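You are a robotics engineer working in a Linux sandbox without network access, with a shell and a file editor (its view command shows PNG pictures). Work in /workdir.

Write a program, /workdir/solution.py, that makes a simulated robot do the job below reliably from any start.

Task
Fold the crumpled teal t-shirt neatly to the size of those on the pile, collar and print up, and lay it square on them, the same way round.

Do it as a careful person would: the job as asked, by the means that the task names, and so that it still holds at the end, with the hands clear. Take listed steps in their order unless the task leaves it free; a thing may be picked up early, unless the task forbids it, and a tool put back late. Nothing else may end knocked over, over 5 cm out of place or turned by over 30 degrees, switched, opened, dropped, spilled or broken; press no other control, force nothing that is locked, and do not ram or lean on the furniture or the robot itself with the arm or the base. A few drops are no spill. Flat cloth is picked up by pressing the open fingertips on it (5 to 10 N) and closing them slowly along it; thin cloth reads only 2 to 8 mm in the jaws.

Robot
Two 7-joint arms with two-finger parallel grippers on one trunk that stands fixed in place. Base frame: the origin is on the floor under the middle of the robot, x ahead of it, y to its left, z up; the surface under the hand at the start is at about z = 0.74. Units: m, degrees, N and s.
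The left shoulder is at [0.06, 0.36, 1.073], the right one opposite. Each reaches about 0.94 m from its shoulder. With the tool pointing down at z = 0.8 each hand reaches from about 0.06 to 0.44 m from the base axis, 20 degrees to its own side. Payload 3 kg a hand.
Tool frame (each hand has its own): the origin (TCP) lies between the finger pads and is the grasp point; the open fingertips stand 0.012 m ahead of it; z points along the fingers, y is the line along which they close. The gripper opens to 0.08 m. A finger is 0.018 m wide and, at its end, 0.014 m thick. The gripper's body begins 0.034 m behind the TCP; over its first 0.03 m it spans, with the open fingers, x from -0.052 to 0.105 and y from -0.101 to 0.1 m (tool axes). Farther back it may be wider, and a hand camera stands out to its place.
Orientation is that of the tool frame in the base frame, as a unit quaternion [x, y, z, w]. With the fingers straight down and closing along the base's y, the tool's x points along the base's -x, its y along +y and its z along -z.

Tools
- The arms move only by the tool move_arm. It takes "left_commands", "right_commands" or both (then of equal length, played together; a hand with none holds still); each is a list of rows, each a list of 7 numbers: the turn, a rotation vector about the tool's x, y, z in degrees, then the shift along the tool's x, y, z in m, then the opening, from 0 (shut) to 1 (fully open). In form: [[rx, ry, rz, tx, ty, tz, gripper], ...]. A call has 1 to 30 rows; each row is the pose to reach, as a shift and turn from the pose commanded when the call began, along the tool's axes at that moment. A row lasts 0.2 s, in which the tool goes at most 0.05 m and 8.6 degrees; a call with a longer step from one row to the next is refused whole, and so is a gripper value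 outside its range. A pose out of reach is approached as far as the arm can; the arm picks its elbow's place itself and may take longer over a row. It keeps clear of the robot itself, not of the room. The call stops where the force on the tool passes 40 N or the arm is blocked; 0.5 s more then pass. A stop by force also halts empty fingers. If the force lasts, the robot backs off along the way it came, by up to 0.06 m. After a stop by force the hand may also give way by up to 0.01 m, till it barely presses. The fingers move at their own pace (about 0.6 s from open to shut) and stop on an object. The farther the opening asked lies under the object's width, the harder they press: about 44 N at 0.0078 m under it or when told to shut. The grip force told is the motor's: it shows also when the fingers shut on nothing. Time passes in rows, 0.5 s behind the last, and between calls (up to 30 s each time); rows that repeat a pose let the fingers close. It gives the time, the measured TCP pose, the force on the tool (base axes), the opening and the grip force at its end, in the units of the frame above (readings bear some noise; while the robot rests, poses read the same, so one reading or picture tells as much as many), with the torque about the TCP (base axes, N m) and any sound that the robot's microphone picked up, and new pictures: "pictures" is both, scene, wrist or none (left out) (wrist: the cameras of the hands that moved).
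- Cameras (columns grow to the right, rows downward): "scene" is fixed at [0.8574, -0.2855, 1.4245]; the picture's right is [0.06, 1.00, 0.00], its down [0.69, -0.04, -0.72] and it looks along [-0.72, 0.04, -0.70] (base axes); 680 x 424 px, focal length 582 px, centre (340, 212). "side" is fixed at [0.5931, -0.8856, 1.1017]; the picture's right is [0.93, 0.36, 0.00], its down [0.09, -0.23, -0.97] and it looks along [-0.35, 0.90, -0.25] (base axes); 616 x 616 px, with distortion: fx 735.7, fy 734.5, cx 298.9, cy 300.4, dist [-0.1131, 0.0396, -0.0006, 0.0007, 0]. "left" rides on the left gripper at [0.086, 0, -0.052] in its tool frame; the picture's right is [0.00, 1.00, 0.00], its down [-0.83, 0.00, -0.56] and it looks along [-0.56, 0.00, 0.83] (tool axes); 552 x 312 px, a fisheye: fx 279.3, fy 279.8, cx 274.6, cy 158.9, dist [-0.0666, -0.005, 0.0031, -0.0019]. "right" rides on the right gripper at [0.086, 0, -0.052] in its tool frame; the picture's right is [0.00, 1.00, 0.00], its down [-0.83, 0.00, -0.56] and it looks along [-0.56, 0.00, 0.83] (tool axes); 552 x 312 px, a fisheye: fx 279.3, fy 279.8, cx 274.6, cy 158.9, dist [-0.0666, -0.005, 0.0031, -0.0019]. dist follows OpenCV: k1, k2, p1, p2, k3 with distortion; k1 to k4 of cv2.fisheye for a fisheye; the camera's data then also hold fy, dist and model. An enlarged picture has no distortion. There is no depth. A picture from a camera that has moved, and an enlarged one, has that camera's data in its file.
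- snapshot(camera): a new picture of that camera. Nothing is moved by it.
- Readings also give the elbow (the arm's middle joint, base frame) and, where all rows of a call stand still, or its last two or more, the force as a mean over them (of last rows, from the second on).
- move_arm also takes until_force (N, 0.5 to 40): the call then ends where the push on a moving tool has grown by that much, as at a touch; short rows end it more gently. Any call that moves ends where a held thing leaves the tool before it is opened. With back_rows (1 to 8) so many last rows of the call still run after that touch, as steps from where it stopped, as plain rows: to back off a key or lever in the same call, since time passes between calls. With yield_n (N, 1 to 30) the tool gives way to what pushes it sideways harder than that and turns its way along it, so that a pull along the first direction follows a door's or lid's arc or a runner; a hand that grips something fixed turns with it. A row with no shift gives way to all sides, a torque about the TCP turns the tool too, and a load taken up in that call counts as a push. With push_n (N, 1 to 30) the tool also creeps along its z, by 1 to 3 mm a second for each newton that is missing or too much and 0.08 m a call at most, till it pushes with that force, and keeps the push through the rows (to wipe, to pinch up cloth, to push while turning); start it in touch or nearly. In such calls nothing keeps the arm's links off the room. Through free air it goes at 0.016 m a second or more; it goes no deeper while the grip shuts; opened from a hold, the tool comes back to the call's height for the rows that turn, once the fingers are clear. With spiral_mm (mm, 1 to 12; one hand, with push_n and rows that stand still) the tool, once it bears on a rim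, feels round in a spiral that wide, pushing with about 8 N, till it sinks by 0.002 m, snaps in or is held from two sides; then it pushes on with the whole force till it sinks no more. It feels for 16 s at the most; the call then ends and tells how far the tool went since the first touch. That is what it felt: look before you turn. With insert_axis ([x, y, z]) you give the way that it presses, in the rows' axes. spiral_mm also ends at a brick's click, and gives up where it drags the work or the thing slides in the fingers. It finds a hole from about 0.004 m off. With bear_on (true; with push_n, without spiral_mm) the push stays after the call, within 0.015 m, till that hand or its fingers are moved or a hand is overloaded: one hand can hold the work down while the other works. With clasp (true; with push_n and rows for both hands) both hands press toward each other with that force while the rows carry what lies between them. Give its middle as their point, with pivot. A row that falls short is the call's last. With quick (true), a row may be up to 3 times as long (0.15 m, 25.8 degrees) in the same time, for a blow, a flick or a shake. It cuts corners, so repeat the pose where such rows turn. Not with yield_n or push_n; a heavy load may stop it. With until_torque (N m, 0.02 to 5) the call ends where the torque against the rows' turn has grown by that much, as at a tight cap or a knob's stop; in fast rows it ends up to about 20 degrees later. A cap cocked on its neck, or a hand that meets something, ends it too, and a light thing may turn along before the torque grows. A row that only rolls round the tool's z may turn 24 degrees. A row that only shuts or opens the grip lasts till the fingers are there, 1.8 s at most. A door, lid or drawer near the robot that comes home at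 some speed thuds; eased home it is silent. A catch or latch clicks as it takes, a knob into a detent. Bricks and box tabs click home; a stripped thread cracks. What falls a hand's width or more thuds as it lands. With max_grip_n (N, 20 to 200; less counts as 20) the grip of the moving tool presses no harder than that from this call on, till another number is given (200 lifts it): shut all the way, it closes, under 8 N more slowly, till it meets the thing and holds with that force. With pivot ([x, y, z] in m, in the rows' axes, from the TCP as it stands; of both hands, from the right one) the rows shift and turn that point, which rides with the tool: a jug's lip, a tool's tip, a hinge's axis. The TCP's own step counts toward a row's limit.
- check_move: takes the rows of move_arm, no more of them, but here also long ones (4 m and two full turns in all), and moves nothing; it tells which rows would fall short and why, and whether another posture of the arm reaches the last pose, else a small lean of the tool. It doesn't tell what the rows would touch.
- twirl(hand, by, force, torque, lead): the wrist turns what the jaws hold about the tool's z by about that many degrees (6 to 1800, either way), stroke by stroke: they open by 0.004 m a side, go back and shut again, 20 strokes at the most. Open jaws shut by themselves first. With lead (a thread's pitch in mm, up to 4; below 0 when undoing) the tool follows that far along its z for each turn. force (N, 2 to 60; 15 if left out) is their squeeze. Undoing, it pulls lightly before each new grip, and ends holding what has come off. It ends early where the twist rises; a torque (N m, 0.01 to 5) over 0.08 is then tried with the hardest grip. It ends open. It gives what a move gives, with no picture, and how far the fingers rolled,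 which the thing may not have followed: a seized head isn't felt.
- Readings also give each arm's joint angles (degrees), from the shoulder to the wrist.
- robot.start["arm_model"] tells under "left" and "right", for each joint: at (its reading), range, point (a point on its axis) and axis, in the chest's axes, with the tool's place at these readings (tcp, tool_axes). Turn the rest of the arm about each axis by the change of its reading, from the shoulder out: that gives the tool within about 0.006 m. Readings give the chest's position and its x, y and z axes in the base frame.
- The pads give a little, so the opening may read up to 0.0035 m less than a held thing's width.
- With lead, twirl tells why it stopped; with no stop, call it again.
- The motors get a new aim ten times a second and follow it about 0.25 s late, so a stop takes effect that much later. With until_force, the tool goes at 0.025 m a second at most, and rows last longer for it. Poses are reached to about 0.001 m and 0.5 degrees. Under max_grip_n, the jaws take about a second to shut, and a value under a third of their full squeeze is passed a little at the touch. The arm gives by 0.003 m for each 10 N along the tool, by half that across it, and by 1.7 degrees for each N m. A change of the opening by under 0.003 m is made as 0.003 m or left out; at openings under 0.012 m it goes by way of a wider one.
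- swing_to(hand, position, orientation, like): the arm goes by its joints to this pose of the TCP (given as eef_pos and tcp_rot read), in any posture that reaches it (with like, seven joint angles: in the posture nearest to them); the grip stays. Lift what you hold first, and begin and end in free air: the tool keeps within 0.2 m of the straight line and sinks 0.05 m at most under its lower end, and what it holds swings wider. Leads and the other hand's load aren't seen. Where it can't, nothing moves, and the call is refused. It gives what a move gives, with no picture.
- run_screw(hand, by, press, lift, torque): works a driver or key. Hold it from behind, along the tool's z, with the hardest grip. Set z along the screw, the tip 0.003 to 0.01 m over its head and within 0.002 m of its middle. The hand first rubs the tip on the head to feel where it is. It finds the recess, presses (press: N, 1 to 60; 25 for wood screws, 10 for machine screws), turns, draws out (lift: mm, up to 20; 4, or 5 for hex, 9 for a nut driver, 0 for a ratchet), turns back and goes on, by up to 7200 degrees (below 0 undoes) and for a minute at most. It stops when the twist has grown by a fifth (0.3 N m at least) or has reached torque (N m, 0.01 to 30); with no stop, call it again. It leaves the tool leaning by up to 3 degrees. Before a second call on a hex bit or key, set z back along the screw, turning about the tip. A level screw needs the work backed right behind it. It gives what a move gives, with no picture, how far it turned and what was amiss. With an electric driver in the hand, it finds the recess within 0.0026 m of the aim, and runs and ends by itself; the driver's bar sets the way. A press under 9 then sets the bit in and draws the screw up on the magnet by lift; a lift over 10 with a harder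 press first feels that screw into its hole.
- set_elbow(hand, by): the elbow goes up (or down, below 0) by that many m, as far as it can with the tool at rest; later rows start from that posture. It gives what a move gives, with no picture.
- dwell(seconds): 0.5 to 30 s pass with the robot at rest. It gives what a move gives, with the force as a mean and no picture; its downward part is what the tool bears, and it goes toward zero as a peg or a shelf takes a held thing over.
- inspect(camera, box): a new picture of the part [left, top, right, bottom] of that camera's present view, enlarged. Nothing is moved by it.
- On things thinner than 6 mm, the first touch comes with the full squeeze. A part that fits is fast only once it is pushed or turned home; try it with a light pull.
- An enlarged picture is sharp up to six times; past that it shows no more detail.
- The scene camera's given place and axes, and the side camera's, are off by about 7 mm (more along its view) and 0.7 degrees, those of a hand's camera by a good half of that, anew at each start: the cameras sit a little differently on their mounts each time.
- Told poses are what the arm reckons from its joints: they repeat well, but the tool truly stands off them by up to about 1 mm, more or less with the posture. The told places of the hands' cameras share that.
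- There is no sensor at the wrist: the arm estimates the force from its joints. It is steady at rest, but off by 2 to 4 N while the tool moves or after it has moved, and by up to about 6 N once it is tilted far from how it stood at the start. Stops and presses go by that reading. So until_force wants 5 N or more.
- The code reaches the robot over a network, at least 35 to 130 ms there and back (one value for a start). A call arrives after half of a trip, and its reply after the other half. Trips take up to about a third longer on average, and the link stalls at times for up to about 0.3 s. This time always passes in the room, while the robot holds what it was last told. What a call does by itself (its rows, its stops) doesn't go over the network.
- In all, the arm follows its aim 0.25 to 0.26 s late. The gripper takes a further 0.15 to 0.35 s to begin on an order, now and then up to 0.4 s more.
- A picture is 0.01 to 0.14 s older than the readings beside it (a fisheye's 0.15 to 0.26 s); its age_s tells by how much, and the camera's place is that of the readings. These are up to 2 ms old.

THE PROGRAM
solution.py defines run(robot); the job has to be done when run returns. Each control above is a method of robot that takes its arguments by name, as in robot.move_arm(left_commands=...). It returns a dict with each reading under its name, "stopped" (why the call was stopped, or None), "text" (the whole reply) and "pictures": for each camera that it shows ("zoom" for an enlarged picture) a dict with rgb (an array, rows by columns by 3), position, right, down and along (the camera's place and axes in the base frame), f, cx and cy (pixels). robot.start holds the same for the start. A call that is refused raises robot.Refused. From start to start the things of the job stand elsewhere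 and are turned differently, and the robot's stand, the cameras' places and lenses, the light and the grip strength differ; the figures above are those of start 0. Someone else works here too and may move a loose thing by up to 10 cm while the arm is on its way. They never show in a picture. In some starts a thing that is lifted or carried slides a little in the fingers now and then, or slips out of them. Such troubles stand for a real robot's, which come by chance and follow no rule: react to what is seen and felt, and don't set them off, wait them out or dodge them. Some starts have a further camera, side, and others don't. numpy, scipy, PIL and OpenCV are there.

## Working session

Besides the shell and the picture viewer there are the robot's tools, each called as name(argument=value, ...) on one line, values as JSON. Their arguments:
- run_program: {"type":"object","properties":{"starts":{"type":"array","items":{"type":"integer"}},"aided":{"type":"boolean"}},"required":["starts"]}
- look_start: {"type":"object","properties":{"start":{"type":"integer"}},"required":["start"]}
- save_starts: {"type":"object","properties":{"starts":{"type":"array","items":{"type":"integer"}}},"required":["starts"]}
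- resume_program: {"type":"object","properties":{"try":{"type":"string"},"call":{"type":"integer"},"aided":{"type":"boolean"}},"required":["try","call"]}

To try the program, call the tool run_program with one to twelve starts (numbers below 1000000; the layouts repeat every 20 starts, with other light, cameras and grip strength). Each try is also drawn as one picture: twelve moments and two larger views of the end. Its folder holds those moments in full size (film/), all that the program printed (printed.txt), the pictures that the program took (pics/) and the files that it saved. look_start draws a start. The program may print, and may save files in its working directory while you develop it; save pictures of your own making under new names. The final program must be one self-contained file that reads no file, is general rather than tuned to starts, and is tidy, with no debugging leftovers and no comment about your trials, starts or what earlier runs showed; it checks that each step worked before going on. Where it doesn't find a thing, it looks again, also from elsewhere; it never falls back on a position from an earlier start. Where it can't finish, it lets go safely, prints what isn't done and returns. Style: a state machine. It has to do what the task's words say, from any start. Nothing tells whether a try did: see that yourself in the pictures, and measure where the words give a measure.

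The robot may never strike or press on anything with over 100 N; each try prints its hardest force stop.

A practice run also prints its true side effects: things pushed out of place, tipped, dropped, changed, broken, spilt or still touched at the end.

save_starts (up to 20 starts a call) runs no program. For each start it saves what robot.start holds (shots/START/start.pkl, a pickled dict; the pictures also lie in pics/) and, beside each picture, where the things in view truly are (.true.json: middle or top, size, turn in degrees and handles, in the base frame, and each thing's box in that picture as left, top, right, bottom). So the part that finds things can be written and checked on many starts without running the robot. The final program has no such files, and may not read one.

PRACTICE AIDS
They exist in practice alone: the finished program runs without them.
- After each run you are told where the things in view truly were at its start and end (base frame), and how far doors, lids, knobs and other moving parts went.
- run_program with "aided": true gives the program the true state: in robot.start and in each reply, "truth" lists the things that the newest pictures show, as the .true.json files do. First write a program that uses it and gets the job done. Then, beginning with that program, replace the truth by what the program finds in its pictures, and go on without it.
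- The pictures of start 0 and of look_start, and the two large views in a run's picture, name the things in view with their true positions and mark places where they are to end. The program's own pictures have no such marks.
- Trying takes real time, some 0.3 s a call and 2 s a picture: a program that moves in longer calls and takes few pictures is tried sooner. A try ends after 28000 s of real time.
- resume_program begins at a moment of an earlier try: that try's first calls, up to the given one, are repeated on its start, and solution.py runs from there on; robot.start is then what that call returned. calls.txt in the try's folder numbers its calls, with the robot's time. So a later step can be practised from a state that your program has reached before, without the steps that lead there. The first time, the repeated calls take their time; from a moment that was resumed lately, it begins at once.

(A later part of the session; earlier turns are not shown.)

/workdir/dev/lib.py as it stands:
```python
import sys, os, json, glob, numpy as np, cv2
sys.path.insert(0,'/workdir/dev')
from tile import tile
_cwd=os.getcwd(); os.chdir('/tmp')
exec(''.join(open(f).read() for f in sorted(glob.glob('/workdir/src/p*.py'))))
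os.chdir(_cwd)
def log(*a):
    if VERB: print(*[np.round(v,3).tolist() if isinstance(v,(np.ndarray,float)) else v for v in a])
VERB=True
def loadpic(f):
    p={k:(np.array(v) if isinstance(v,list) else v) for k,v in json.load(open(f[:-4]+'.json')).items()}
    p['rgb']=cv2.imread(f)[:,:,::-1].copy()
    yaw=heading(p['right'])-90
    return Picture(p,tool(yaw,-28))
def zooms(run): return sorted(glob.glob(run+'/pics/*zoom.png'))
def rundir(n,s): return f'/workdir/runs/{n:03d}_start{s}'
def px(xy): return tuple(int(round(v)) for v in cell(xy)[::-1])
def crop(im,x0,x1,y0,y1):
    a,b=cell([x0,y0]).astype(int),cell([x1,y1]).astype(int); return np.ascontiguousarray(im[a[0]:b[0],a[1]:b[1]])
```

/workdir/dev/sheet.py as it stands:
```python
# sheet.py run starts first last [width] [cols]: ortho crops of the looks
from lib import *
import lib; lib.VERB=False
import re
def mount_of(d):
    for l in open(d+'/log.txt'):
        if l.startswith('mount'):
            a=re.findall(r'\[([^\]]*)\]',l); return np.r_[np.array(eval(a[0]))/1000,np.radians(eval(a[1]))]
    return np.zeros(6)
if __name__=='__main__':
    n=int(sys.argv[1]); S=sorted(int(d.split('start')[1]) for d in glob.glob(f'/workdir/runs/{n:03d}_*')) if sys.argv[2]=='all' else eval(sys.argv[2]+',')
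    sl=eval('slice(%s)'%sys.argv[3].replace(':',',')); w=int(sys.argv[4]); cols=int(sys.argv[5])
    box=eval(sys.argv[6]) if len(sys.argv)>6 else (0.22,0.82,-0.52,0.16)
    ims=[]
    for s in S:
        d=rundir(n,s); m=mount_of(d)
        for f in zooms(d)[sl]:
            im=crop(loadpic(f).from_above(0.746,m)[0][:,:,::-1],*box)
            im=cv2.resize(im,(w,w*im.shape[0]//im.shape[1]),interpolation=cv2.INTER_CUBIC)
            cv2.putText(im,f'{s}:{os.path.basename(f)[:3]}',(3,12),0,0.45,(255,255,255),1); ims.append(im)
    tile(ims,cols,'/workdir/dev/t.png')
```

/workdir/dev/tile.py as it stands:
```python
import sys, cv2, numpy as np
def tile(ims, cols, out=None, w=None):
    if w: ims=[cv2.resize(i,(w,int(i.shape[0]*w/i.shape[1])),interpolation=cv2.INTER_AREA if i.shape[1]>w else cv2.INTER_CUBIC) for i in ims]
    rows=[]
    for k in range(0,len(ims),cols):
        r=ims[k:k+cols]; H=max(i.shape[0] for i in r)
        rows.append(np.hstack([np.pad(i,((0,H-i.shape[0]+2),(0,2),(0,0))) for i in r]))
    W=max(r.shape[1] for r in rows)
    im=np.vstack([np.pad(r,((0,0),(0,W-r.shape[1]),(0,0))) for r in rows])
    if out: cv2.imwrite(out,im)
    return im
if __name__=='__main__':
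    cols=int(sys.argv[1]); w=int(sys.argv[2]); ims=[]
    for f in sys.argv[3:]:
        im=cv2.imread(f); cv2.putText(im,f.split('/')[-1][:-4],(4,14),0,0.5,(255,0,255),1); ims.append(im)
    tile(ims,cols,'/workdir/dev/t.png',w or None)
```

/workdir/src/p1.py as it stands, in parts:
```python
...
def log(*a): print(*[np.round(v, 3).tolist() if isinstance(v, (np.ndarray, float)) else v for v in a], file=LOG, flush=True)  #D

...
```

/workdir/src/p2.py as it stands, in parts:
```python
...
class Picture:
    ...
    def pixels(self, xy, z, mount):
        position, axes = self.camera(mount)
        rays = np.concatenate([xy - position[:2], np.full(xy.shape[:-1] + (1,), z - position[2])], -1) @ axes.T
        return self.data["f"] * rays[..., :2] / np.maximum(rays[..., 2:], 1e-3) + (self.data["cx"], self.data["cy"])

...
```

run_program(starts=[0,2,3,6,8,9,12,13,14,16,18,19], aided=true)

```text
start 0: the program ran to its end; ended at 352 s after 187 calls; force stops 0; side effects: child tee is still touched; picture: runs/024_start0/film.png
truly, at the start (base frame, m): teal t-shirt middle [0.447, -0.359, 0.772], its own corners (two of the hem, then the upper outer ends) [[0.526, -0.354, 0.741], [0.454, -0.363, 0.741], [0.398, -0.261, 0.741], [0.502, -0.436, 0.741]], the middle of its top edge [0.363, -0.337, 0.745], 20% lying open; washing tub middle [0.595, -0.02, 0.775], turned 17.0 degrees
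truly, at the end (base frame, m): teal t-shirt middle [0.56, -0.315, 0.755], its own corners (two of the hem, then the upper outer ends) [[0.461, -0.212, 0.742], [0.425, -0.212, 0.746], [0.517, -0.345, 0.77], [0.607, -0.236, 0.786]], the middle of its top edge [0.632, -0.424, 0.754], 43% lying open; washing tub middle [0.883, -0.616, 0.775], turned -90.0 degrees; folded t-shirt middle [0.497, -0.776, 0.756], turned -91.0 degrees; pile board middle [0.492, -0.775, 0.743], turned -90.0 degrees; folded t-shirt middle [0.487, -0.78, 0.777], turned -88.0 degrees

start 2: the program ran to its end; ended at 367 s after 187 calls; force stops 0; side effects: child tee is still touched; picture: runs/024_start2/film.png
truly, at the start (base frame, m): teal t-shirt middle [0.447, -0.259, 0.772], its own corners (two of the hem, then the upper outer ends) [[0.526, -0.254, 0.741], [0.454, -0.263, 0.741], [0.398, -0.161, 0.741], [0.502, -0.336, 0.741]], the middle of its top edge [0.363, -0.237, 0.745], 20% lying open; folded t-shirt middle [0.463, -0.678, 0.777], turned -91.0 degrees; folded t-shirt middle [0.473, -0.676, 0.756], turned -93.0 degrees; pile board middle [0.468, -0.673, 0.743], turned -92.0 degrees; washing tub middle [0.636, 0.079, 0.775], turned -14.0 degrees
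truly, at the end (base frame, m): teal t-shirt middle [0.521, -0.238, 0.754], its own corners (two of the hem, then the upper outer ends) [[0.449, -0.26, 0.753], [0.397, -0.075, 0.742], [0.496, -0.04, 0.741], [0.637, -0.455, 0.77]], the middle of its top edge [0.592, -0.237, 0.742], 53% lying open; folded t-shirt middle [0.473, -0.676, 0.756], turned -93.0 degrees; pile board middle [0.468, -0.673, 0.743], turned -92.0 degrees; folded t-shirt middle [0.463, -0.678, 0.777], turned -91.0 degrees; washing tub middle [0.879, -0.621, 0.775], turned -90.0 degrees

start 3: the program ran to its end; ended at 365 s after 193 calls; force stops 0; side effects: child tee is still touched; picture: runs/024_start3/film.png
truly, at the start (base frame, m): teal t-shirt middle [0.497, -0.359, 0.772], its own corners (two of the hem, then the upper outer ends) [[0.576, -0.354, 0.741], [0.504, -0.363, 0.741], [0.448, -0.261, 0.741], [0.552, -0.436, 0.741]], the middle of its top edge [0.413, -0.337, 0.745], 20% lying open; folded t-shirt middle [0.472, -0.759, 0.777], turned -114.0 degrees; folded t-shirt middle [0.481, -0.754, 0.756], turned -116.0 degrees; pile board middle [0.478, -0.757, 0.743], turned -115.0 degrees; washing tub middle [0.667, -0.022, 0.775], turned 6.0 degrees
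truly, at the end (base frame, m): teal t-shirt middle [0.603, -0.199, 0.749], its own corners (two of the hem, then the upper outer ends) [[0.683, -0.108, 0.741], [0.684, 0.04, 0.746], [0.389, -0.088, 0.745], [0.682, -0.386, 0.772]], the middle of its top edge [0.496, -0.329, 0.742], 64% lying open; washing tub middle [0.881, -0.62, 0.775], turned -90.0 degrees; folded t-shirt middle [0.481, -0.754, 0.756], turned -116.0 degrees; pile board middle [0.478, -0.757, 0.743], turned -115.0 degrees; folded t-shirt middle [0.472, -0.759, 0.777], turned -114.0 degrees

start 6: the program ran to its end; ended at 407 s after 211 calls; force stops 0; side effects: child tee is still touched; picture: runs/024_start6/film.png
truly, at the start (base frame, m): teal t-shirt middle [0.547, -0.409, 0.772], its own corners (two of the hem, then the upper outer ends) [[0.626, -0.404, 0.741], [0.554, -0.413, 0.741], [0.498, -0.311, 0.741], [0.602, -0.486, 0.741]], the middle of its top edge [0.463, -0.387, 0.745], 20% lying open; washing tub middle [0.744, -0.051, 0.775], turned -9.0 degrees
truly, at the end (base frame, m): teal t-shirt middle [0.578, -0.172, 0.747], its own corners (two of the hem, then the upper outer ends) [[0.517, -0.109, 0.756], [0.699, 0.051, 0.745], [0.382, -0.047, 0.746], [0.685, -0.383, 0.765]], the middle of its top edge [0.452, -0.295, 0.742], 67% lying open; washing tub middle [0.91, -0.62, 0.775], turned -90.0 degrees; folded t-shirt middle [0.607, -0.817, 0.756], turned -94.0 degrees; pile board middle [0.603, -0.814, 0.743], turned -93.0 degrees; folded t-shirt middle [0.597, -0.818, 0.777], turned -91.0 degrees

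start 8: the program ran to its end; ended at 364 s after 191 calls; force stops 0; side effects: child tee is still touched; picture: runs/024_start8/film.png
truly, at the start (base frame, m): teal t-shirt middle [0.453, -0.291, 0.772], its own corners (two of the hem, then the upper outer ends) [[0.374, -0.295, 0.741], [0.446, -0.286, 0.741], [0.503, -0.389, 0.741], [0.398, -0.214, 0.741]], the middle of its top edge [0.537, -0.313, 0.745], 20% lying open; folded t-shirt middle [0.477, -0.704, 0.777], turned -58.0 degrees; folded t-shirt middle [0.483, -0.699, 0.756], turned -61.0 degrees; pile board middle [0.479, -0.698, 0.743], turned -60.0 degrees; washing tub middle [0.613, 0.027, 0.775], turned -6.0 degrees
truly, at the end (base frame, m): teal t-shirt middle [0.536, -0.179, 0.746], its own corners (two of the hem, then the upper outer ends) [[0.315, -0.329, 0.757], [0.319, -0.038, 0.742], [0.589, -0.029, 0.741], [0.617, -0.343, 0.741]], the middle of its top edge [0.731, -0.17, 0.742], 87% lying open; folded t-shirt middle [0.483, -0.699, 0.756], turned -61.0 degrees; pile board middle [0.479, -0.698, 0.743], turned -60.0 degrees; folded t-shirt middle [0.477, -0.704, 0.777], turned -58.0 degrees

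start 9: the program ran to its end; ended at 381 s after 195 calls; force stops 0; side effects: child tee is still touched; picture: runs/024_start9/film.png
truly, at the start (base frame, m): teal t-shirt middle [0.447, -0.309, 0.772], its own corners (two of the hem, then the upper outer ends) [[0.526, -0.304, 0.741], [0.454, -0.313, 0.741], [0.398, -0.211, 0.741], [0.502, -0.386, 0.741]], the middle of its top edge [0.363, -0.287, 0.745], 20% lying open; washing tub middle [0.616, 0.018, 0.775], turned 17.0 degrees; folded t-shirt middle [0.502, -0.736, 0.777], turned -67.0 degrees; folded t-shirt middle [0.509, -0.729, 0.756], turned -69.0 degrees; pile board middle [0.505, -0.73, 0.743], turned -68.0 degrees
truly, at the end (base frame, m): teal t-shirt middle [0.612, -0.166, 0.751], its own corners (two of the hem, then the upper outer ends) [[0.647, -0.38, 0.752], [0.529, -0.274, 0.751], [0.693, 0.047, 0.766], [0.438, -0.225, 0.744]], the middle of its top edge [0.576, -0.029, 0.747], 55% lying open; washing tub middle [0.877, -0.621, 0.775], turned -90.0 degrees; folded t-shirt middle [0.509, -0.729, 0.756], turned -69.0 degrees; pile board middle [0.505, -0.73, 0.743], turned -68.0 degrees; folded t-shirt middle [0.502, -0.736, 0.777], turned -67.0 degrees

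start 12: the program ran to its end; ended at 370 s after 190 calls; force stops 0; side effects: child tee is still touched; picture: runs/024_start12/film.png
truly, at the start (base frame, m): teal t-shirt middle [0.503, -0.391, 0.772], its own corners (two of the hem, then the upper outer ends) [[0.424, -0.395, 0.741], [0.496, -0.386, 0.741], [0.553, -0.489, 0.741], [0.448, -0.314, 0.741]], the middle of its top edge [0.587, -0.413, 0.745], 20% lying open; washing tub middle [0.651, -0.058, 0.775], turned -6.0 degrees
truly, at the end (base frame, m): teal t-shirt middle [0.602, -0.193, 0.747], its own corners (two of the hem, then the upper outer ends) [[0.541, -0.243, 0.742], [0.723, -0.405, 0.77], [0.4, -0.314, 0.744], [0.691, 0.054, 0.752]], the middle of its top edge [0.483, -0.067, 0.742], 69% lying open; washing tub middle [0.88, -0.62, 0.775], turned -90.0 degrees

start 13: the program ran to its end; ended at 353 s after 183 calls; force stops 0; side effects: child tee is still touched; picture: runs/024_start13/film.png
truly, at the start (base frame, m): teal t-shirt middle [0.453, -0.391, 0.772], its own corners (two of the hem, then the upper outer ends) [[0.374, -0.395, 0.741], [0.446, -0.386, 0.741], [0.503, -0.489, 0.741], [0.398, -0.314, 0.741]], the middle of its top edge [0.537, -0.413, 0.745], 20% lying open; washing tub middle [0.668, -0.054, 0.775], turned 8.0 degrees
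truly, at the end (base frame, m): teal t-shirt middle [0.614, -0.189, 0.748], its own corners (two of the hem, then the upper outer ends) [[0.681, -0.393, 0.785], [0.578, -0.203, 0.747], [0.691, 0.045, 0.747], [0.408, -0.294, 0.749]], the middle of its top edge [0.51, -0.061, 0.742], 65% lying open; washing tub middle [0.881, -0.619, 0.775], turned -90.0 degrees

start 14: the program ran to its end; ended at 400 s after 198 calls; force stops 0; side effects: child tee is still touched; picture: runs/024_start14/film.png
truly, at the start (base frame, m): teal t-shirt middle [0.453, -0.391, 0.772], its own corners (two of the hem, then the upper outer ends) [[0.374, -0.395, 0.741], [0.446, -0.386, 0.741], [0.503, -0.489, 0.741], [0.398, -0.314, 0.741]], the middle of its top edge [0.537, -0.413, 0.745], 20% lying open; washing tub middle [0.622, -0.07, 0.775], turned -12.0 degrees
truly, at the end (base frame, m): teal t-shirt middle [0.595, -0.188, 0.747], its own corners (two of the hem, then the upper outer ends) [[0.437, -0.32, 0.742], [0.457, -0.029, 0.749], [0.689, -0.044, 0.741], [0.686, -0.302, 0.741]], the middle of its top edge [0.77, -0.221, 0.746], 73% lying open; washing tub middle [0.88, -0.621, 0.775], turned -90.0 degrees

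start 16: the program ran to its end; ended at 404 s after 202 calls; force stops 0; side effects: child tee is still touched; picture: runs/024_start16/film.png
truly, at the start (base frame, m): teal t-shirt middle [0.453, -0.291, 0.772], its own corners (two of the hem, then the upper outer ends) [[0.374, -0.295, 0.741], [0.446, -0.286, 0.741], [0.503, -0.389, 0.741], [0.398, -0.214, 0.741]], the middle of its top edge [0.537, -0.313, 0.745], 20% lying open; folded t-shirt middle [0.465, -0.71, 0.777], turned -86.0 degrees; folded t-shirt middle [0.477, -0.703, 0.756], turned -89.0 degrees; washing tub middle [0.591, 0.04, 0.775], turned 10.0 degrees; pile board middle [0.47, -0.705, 0.743], turned -87.0 degrees
truly, at the end (base frame, m): teal t-shirt middle [0.549, -0.325, 0.752], its own corners (two of the hem, then the upper outer ends) [[0.491, -0.119, 0.742], [0.43, -0.208, 0.742], [0.649, -0.359, 0.741], [0.577, -0.208, 0.754]], the middle of its top edge [0.599, -0.442, 0.752], 42% lying open; folded t-shirt middle [0.477, -0.703, 0.756], turned -89.0 degrees; pile board middle [0.47, -0.705, 0.743], turned -87.0 degrees; washing tub middle [0.879, -0.62, 0.775], turned -90.0 degrees; folded t-shirt middle [0.465, -0.71, 0.777], turned -86.0 degrees

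start 18: the program ran to its end; ended at 377 s after 193 calls; force stops 0; side effects: child tee is still touched; picture: runs/024_start18/film.png
truly, at the start (base frame, m): teal t-shirt middle [0.453, -0.341, 0.772], its own corners (two of the hem, then the upper outer ends) [[0.374, -0.345, 0.741], [0.446, -0.336, 0.741], [0.503, -0.439, 0.741], [0.398, -0.264, 0.741]], the middle of its top edge [0.537, -0.363, 0.745], 20% lying open; washing tub middle [0.634, -0.004, 0.775], turned 10.0 degrees; folded t-shirt middle [0.461, -0.748, 0.777], turned -93.0 degrees; folded t-shirt middle [0.471, -0.748, 0.756], turned -95.0 degrees; pile board middle [0.466, -0.744, 0.743], turned -94.0 degrees
truly, at the end (base frame, m): teal t-shirt middle [0.6, -0.155, 0.748], its own corners (two of the hem, then the upper outer ends) [[0.458, -0.236, 0.748], [0.702, -0.415, 0.746], [0.42, -0.21, 0.744], [0.624, 0.065, 0.753]], the middle of its top edge [0.56, 0.003, 0.743], 54% lying open; washing tub middle [0.883, -0.619, 0.775], turned -90.0 degrees; folded t-shirt middle [0.471, -0.748, 0.756], turned -95.0 degrees; pile board middle [0.466, -0.744, 0.743], turned -94.0 degrees; folded t-shirt middle [0.461, -0.748, 0.777], turned -93.0 degrees

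start 19: the program ran to its end; ended at 380 s after 189 calls; force stops 0; side effects: child tee is still touched; picture: runs/024_start19/film.png
truly, at the start (base frame, m): teal t-shirt middle [0.503, -0.441, 0.772], its own corners (two of the hem, then the upper outer ends) [[0.424, -0.445, 0.741], [0.496, -0.436, 0.741], [0.553, -0.539, 0.741], [0.448, -0.364, 0.741]], the middle of its top edge [0.587, -0.463, 0.745], 20% lying open; washing tub middle [0.672, -0.119, 0.775], turned 9.0 degrees
truly, at the end (base frame, m): teal t-shirt middle [0.598, -0.181, 0.749], its own corners (two of the hem, then the upper outer ends) [[0.567, -0.243, 0.742], [0.699, -0.425, 0.769], [0.403, -0.291, 0.748], [0.699, 0.065, 0.747]], the middle of its top edge [0.49, -0.049, 0.742], 64% lying open; washing tub middle [0.879, -0.621, 0.775], turned -90.0 degrees
```

```bash
cd /workdir; cat > dev/summ.py <<'E'
import sys,glob,re
n=int(sys.argv[1]); pat=sys.argv[2] if len(sys.argv)>2 else 'XXX'
for d in sorted(glob.glob(f'/workdir/runs/{n:03d}_*'),key=lambda d:int(d.split('start')[1])):
    o=[]; call=0
    for l in open(d+'/log.txt'):
        l=l.rstrip(); m=re.match(r'\s+\[(\d+)\]',l)
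        if m: call=m.group(1)
        if l.startswith('lay '): o.append(l.split()[1])
        elif l.startswith('== ') and l[3:] not in('assess','lay','survey','park_tub'): o.append(l[3:]+'@'+str(call))
        elif l.startswith('variant'): o.append('v'+l[8:])
        elif l.startswith(('SETB','Trace')): o.append('!'+l[8:50]+'@'+str(call))
        elif 'stopped' in l: o.append('<'+re.sub(r'.*stopped in row \d+ ','',l)[:45]+'>')
        elif re.match(pat,l): o.append('{'+l+'}')
    print(d.split('start')[1]+':',' '.join(o))
E
python3 dev/summ.py 24 'strip|packet'; python3 dev/sheet.py 24 all -4:None 200 8
```

```text
0: v0 streak@23 tips hem fold_left@71 fold_right@82 !swing_to was refused: it found no way ther@88 streak@93 streak@107 streak@121 streak@135 streak@149 streak@163 streak@177
2: v0 streak@23 streak@37 tips shoulders streak@87 streak@101 tips shoulders streak@149 streak@163 streak@177
3: v2 streak@23 tips hem fold_left@72 fold_right@83 !swing_to was refused: it found no way ther@89 streak@94 streak@108 streak@122 streak@136 tips streak@167 tips
6: v0 streak@23 tips hem fold_left@71 fold_right@82 fold_half@98 {strip [0.557, -0.183] 0.0 0.43 0.158} !a hand did not get down to the cloth@106 streak@112 tips streak@143 streak@157 streak@171 streak@185 tips
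8: v1 streak@23 tips streak@54 streak@68 tips streak@99 tips shoulders streak@147 tips hem
9: v0 streak@23 tips shoulders hem fold_left@88 fold_right@99 !swing_to was refused: it found no way ther@105 streak@110 streak@124 streak@138 tips streak@169 tips
12: v2 streak@23 tips hem streak@71 streak@85 tips streak@116 tips shoulders streak@164 tips
13: v1 streak@23 tips hem streak@71 streak@84 streak@98 streak@112 streak@126 tips streak@157 tips
14: v0 streak@23 tips streak@54 tips shoulders hem fold_left@119 fold_right@130 !swing_to was refused: it found no way ther@136 streak@141 streak@155 tips shoulders
16: v3 streak@23 tips streak@54 tips shoulders hem hem hem hem fold_left@170 fold_right@181 !swing_to was refused: it found no way ther@187 streak@192
18: v3 streak@23 tips hem streak@71 streak@84 streak@98 tips hem fold_left@146 fold_right@157 !swing_to was refused: it found no way ther@163 streak@168 tips
19: v0 streak@23 tips streak@54 tips shoulders hem <(left hand): the held thing left the tool; th> !it slipped out of the fingers@111 streak@118 streak@132 tips streak@163 tips
```

View /workdir/dev/t.png

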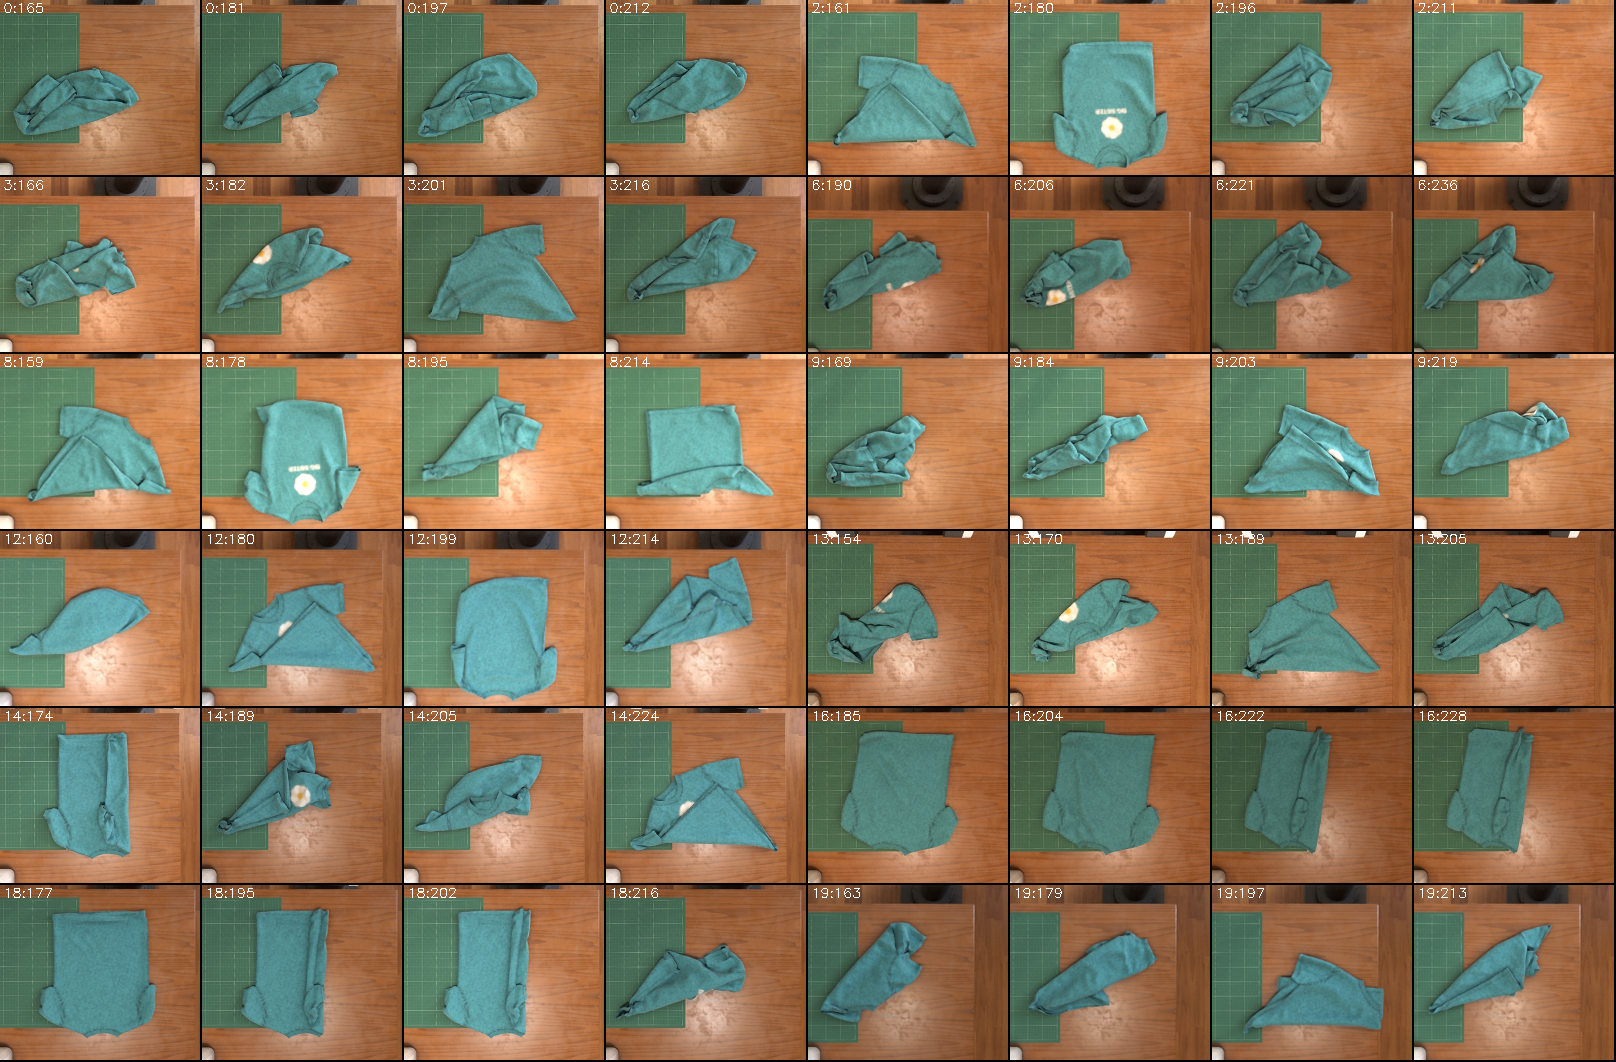

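```bash
cd /workdir; cat > dev/pick.py <<'E'
# pick.py run regex(before|after state) w cols [box]: looks that follow given log lines
from lib import *
import lib; lib.VERB=False
from sheet import mount_of
import re
def looks(d):
    """[(file, last step before, first step after)]"""
    Z=zooms(d); out=[]; last=''; k=0
    for l in open(d+'/log.txt'):
        step=l.split()[1] if l.startswith('lay ') else l[3:].strip() if l.startswith('== ') and l[3:].strip() not in('assess','lay') else None
        if l.startswith('SETB'): step='SETBACK'
        if step:
            if out and out[-1][2] is None: out[-1][2]=step
            if not l.startswith('== ') or step=='streak': last=step
            if l.startswith('== '): cur=step
        if l.startswith(('fold ','half ','tow ')): last=cur
        if '] inspect' in l:
            if k<len(Z): out.append([Z[k],last,None])
            k+=1
    return out
if __name__=='__main__':
    n=int(sys.argv[1]); w=int(sys.argv[3]); cols=int(sys.argv[4]); box=eval(sys.argv[5]) if len(sys.argv)>5 else (0.25,0.82,-0.46,0.10)
    z=float(sys.argv[6]) if len(sys.argv)>6 else 0.746
    ims=[]
    for d in sorted(glob.glob(f'/workdir/runs/{n:03d}_*'),key=lambda d:int(d.split('start')[1])):
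        m=mount_of(d); s=d.split('start')[1]
        for f,a,b in looks(d):
            if re.search(sys.argv[2],f'{s}:{a}>{b}'):
                P=loadpic(f); q=(box[3]-box[2])/w
                g=np.stack(np.meshgrid(np.arange(box[0],box[1],q),np.arange(box[2],box[3],q),indexing='ij'),-1)
                uv=P.pixels(g,z,m).astype(np.float32); im=cv2.remap(P.data['rgb'][:,:,::-1],uv[...,0],uv[...,1],cv2.INTER_CUBIC).copy()
                cv2.putText(im,f'{s}:{os.path.basename(f)[:3]} {a}>{b}',(3,12),0,0.42,(255,255,255),1); ims.append(im)
    tile(ims[:int(os.environ.get('N',48))],cols,'/workdir/dev/t.png')
E
python3 dev/pick.py 24 ':(hem|fold_left|fold_right)>' 260 6; sed -n '/== fold_right/,/SETB/p' runs/024_start0/log.txt | cut -c1-330;  sed -n '/== fold_half/,/SETB/p' runs/024_start6/log.txt | cut -c1-230
```

```text
== fold_right
   [83] move_arm 5s t=158.6  l:[0.333, -0.176, 0.91] F[3, -5, 2] w27.8 r:[0.632, -0.218, 0.909] F[0, 0, 0] w28.5
   [84] swing_to 3s t=162.0  l:[0.32, 0.42, 1.12] F[2, -3, 0] w27.8
   [85] swing_to 3s t=165.1  r:[0.418, -0.185, 1.284] F[-2, -1, 1] w28.5
   [86] dwell 1s t=166.1 
   [87] inspect 1s t=166.1 
truth [[0.31, -0.323, 0.752], [0.311, -0.161, 0.758], [0.612, -0.186, 0.755], [0.612, -0.303, 0.741]] [0.738, -0.176, 0.742] 0.67 0.789
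shape [0.534, -0.172, -1.521, 0.982, 0.993, 87.221, 0.069] 0.942
fold -1 [0.324, -0.317] [0.579, -0.352]
   [88] swing_to 2s t=169.8  r:[0.579, -0.352, 0.91] F[-2, -2, 0] w28.5
SETBACK swing_to was refused: it found no way there; nothing moved
== fold_half
   [99] move_arm 4s t=192.4  l:[0.36, -0.186, 0.91] F[1, 1, 0] w28.1 r:[0.624, -0.144, 0.909] F[0, 0, 0] w28.1
   [100] swing_to 2s t=195.4  l:[0.32, 0.42, 1.12] F[2, 0, -2] w28.1
   [101] swing_to 3s t=198.3  r:[0.419, -0.185, 1.284] F[2, 1, 0] w28.1
   [102] dwell 1s t=199.3 
   [103] inspect 2s t=199.3 
truth [[0.347, -0.192, 0.76], [0.341, -0.148, 0.759], [0.678, -0.162, 0.751], [0.642, -0.218, 0.762]] [0.765, -0.174, 0.742] 0.45 0.789
strip [0.557, -0.183] 0.0 0.43 0.158
half [0.766, -0.122] [0.76, -0.244] 0.047
   [104] swing_to 3s t=202.4  r:[0.76, -0.244, 0.91] F[0, 1, 1] w28.1
   [105] swing_to 4s t=206.8  l:[0.766, -0.122, 0.91] F[1, 1, -1] w28.1
   [106] move_arm 1s t=207.9  l:[0.765, -0.121, 0.839] F[1, 1, 0] w40.3 r:[0.761, -0.244, 0.817] F[1, 0, 0] w40.3
   off left [0.766, -0.122, 0.788] [28.6, 80.8, 14.0, 26.0, -2.5, 59.6, -58.9]
   off right [0.76, -0.244, 0.785] [4.9, 46.5, 2.6, 88.3, 17.4, 44.7, -96.0]
SETBACK a hand did not get down to the cloth
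```

View /workdir/dev/t.png

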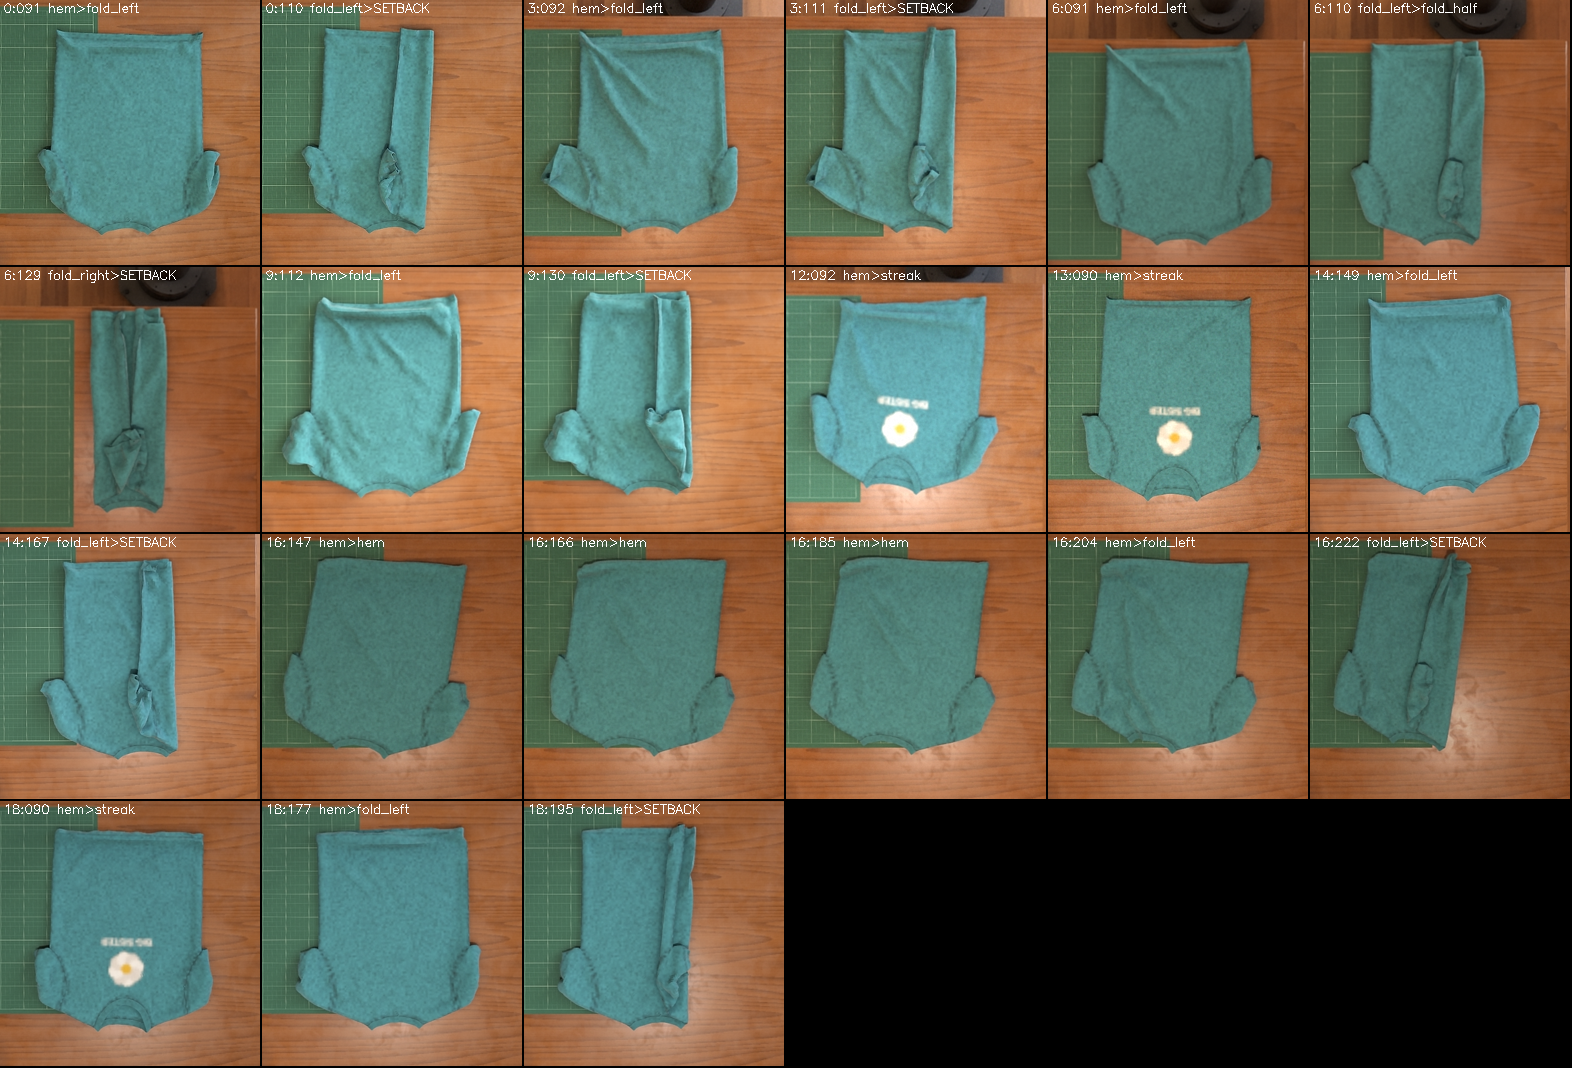

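```bash
cd /workdir; grep -A8 "== fold_right" runs/024_*/log.txt | grep shape | cut -c1-110; for s in 8 12 13 18 2; do echo -n "$s: "; grep -E "^(ends|streak)" runs/024_start$s/log.txt | awk '{printf "%s ", ($1=="ends")?$NF:$2$3}'; echo; grep -A7 "^streak" runs/024_start$s/log.txt >/dev/null; done; N=40 python3 dev/pick.py 24 '^(8|12|13|2):(streak|tips|shoulders|hem)>' 190 8 '(0.25,0.82,-0.52,0.12)'
```

```text
runs/024_start0/log.txt-shape [0.534, -0.172, -1.521, 0.982, 0.993, 87.221, 0.069] 0.942
runs/024_start14/log.txt-shape [0.523, -0.162, 1.454, 0.97, 0.995, 91.206, 0.075] 0.946
runs/024_start16/log.txt-shape [0.507, -0.203, 353.869, 0.931, 0.966, 82.923, 0.059] 0.926
runs/024_start18/log.txt-shape [0.528, -0.172, 2.267, 1.0, 1.006, 87.297, 0.067] 0.949
runs/024_start3/log.txt-shape [0.537, -0.18, -1.228, 0.977, 0.977, 89.185, 0.078] 0.971
runs/024_start6/log.txt-shape [0.561, -0.171, 0.926, 0.969, 0.975, 89.221, 0.077] 0.946
runs/024_start9/log.txt-shape [0.525, -0.183, 0.497, 0.993, 0.982, 90.708, 0.079] 0.963
8: 0.244 [0.506,-0.388] 0.481 [0.405,-0.073] 0.432 [0.464,-0.065] 0.46 0.48 [0.695,-0.404] 0.474 [0.618,-0.001] 0.443 
12: 0.247 [0.551,-0.494] 0.486 [0.598,-0.024] 0.394 [0.497,-0.099] 0.479 [0.407,-0.079] 0.494 0.471 [0.395,-0.048] 0.491 
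13: 0.246 [0.502,-0.494] 0.476 [0.652,-0.026] 0.39 [0.429,-0.14] 0.431 [0.396,-0.114] 0.382 [0.445,-0.18] 0.379 [0.536,-0.101] 0.449 0.464 [0.685,0.033] 0.458 
18: 0.246 [0.503,-0.444] 0.484 [0.654,-0.024] 0.388 [0.416,-0.158] 0.408 [0.501,-0.089] 0.452 0.471 [0.319,-0.107] 0.466 
2: 0.241 [0.507,-0.34] 0.436 [0.461,-0.052] 0.454 [0.704,-0.012] 0.417 [0.399,-0.122] 0.471 [0.686,-0.011] 0.381 [0.456,-0.131] 0.414 [0.485,-0.101] 
```

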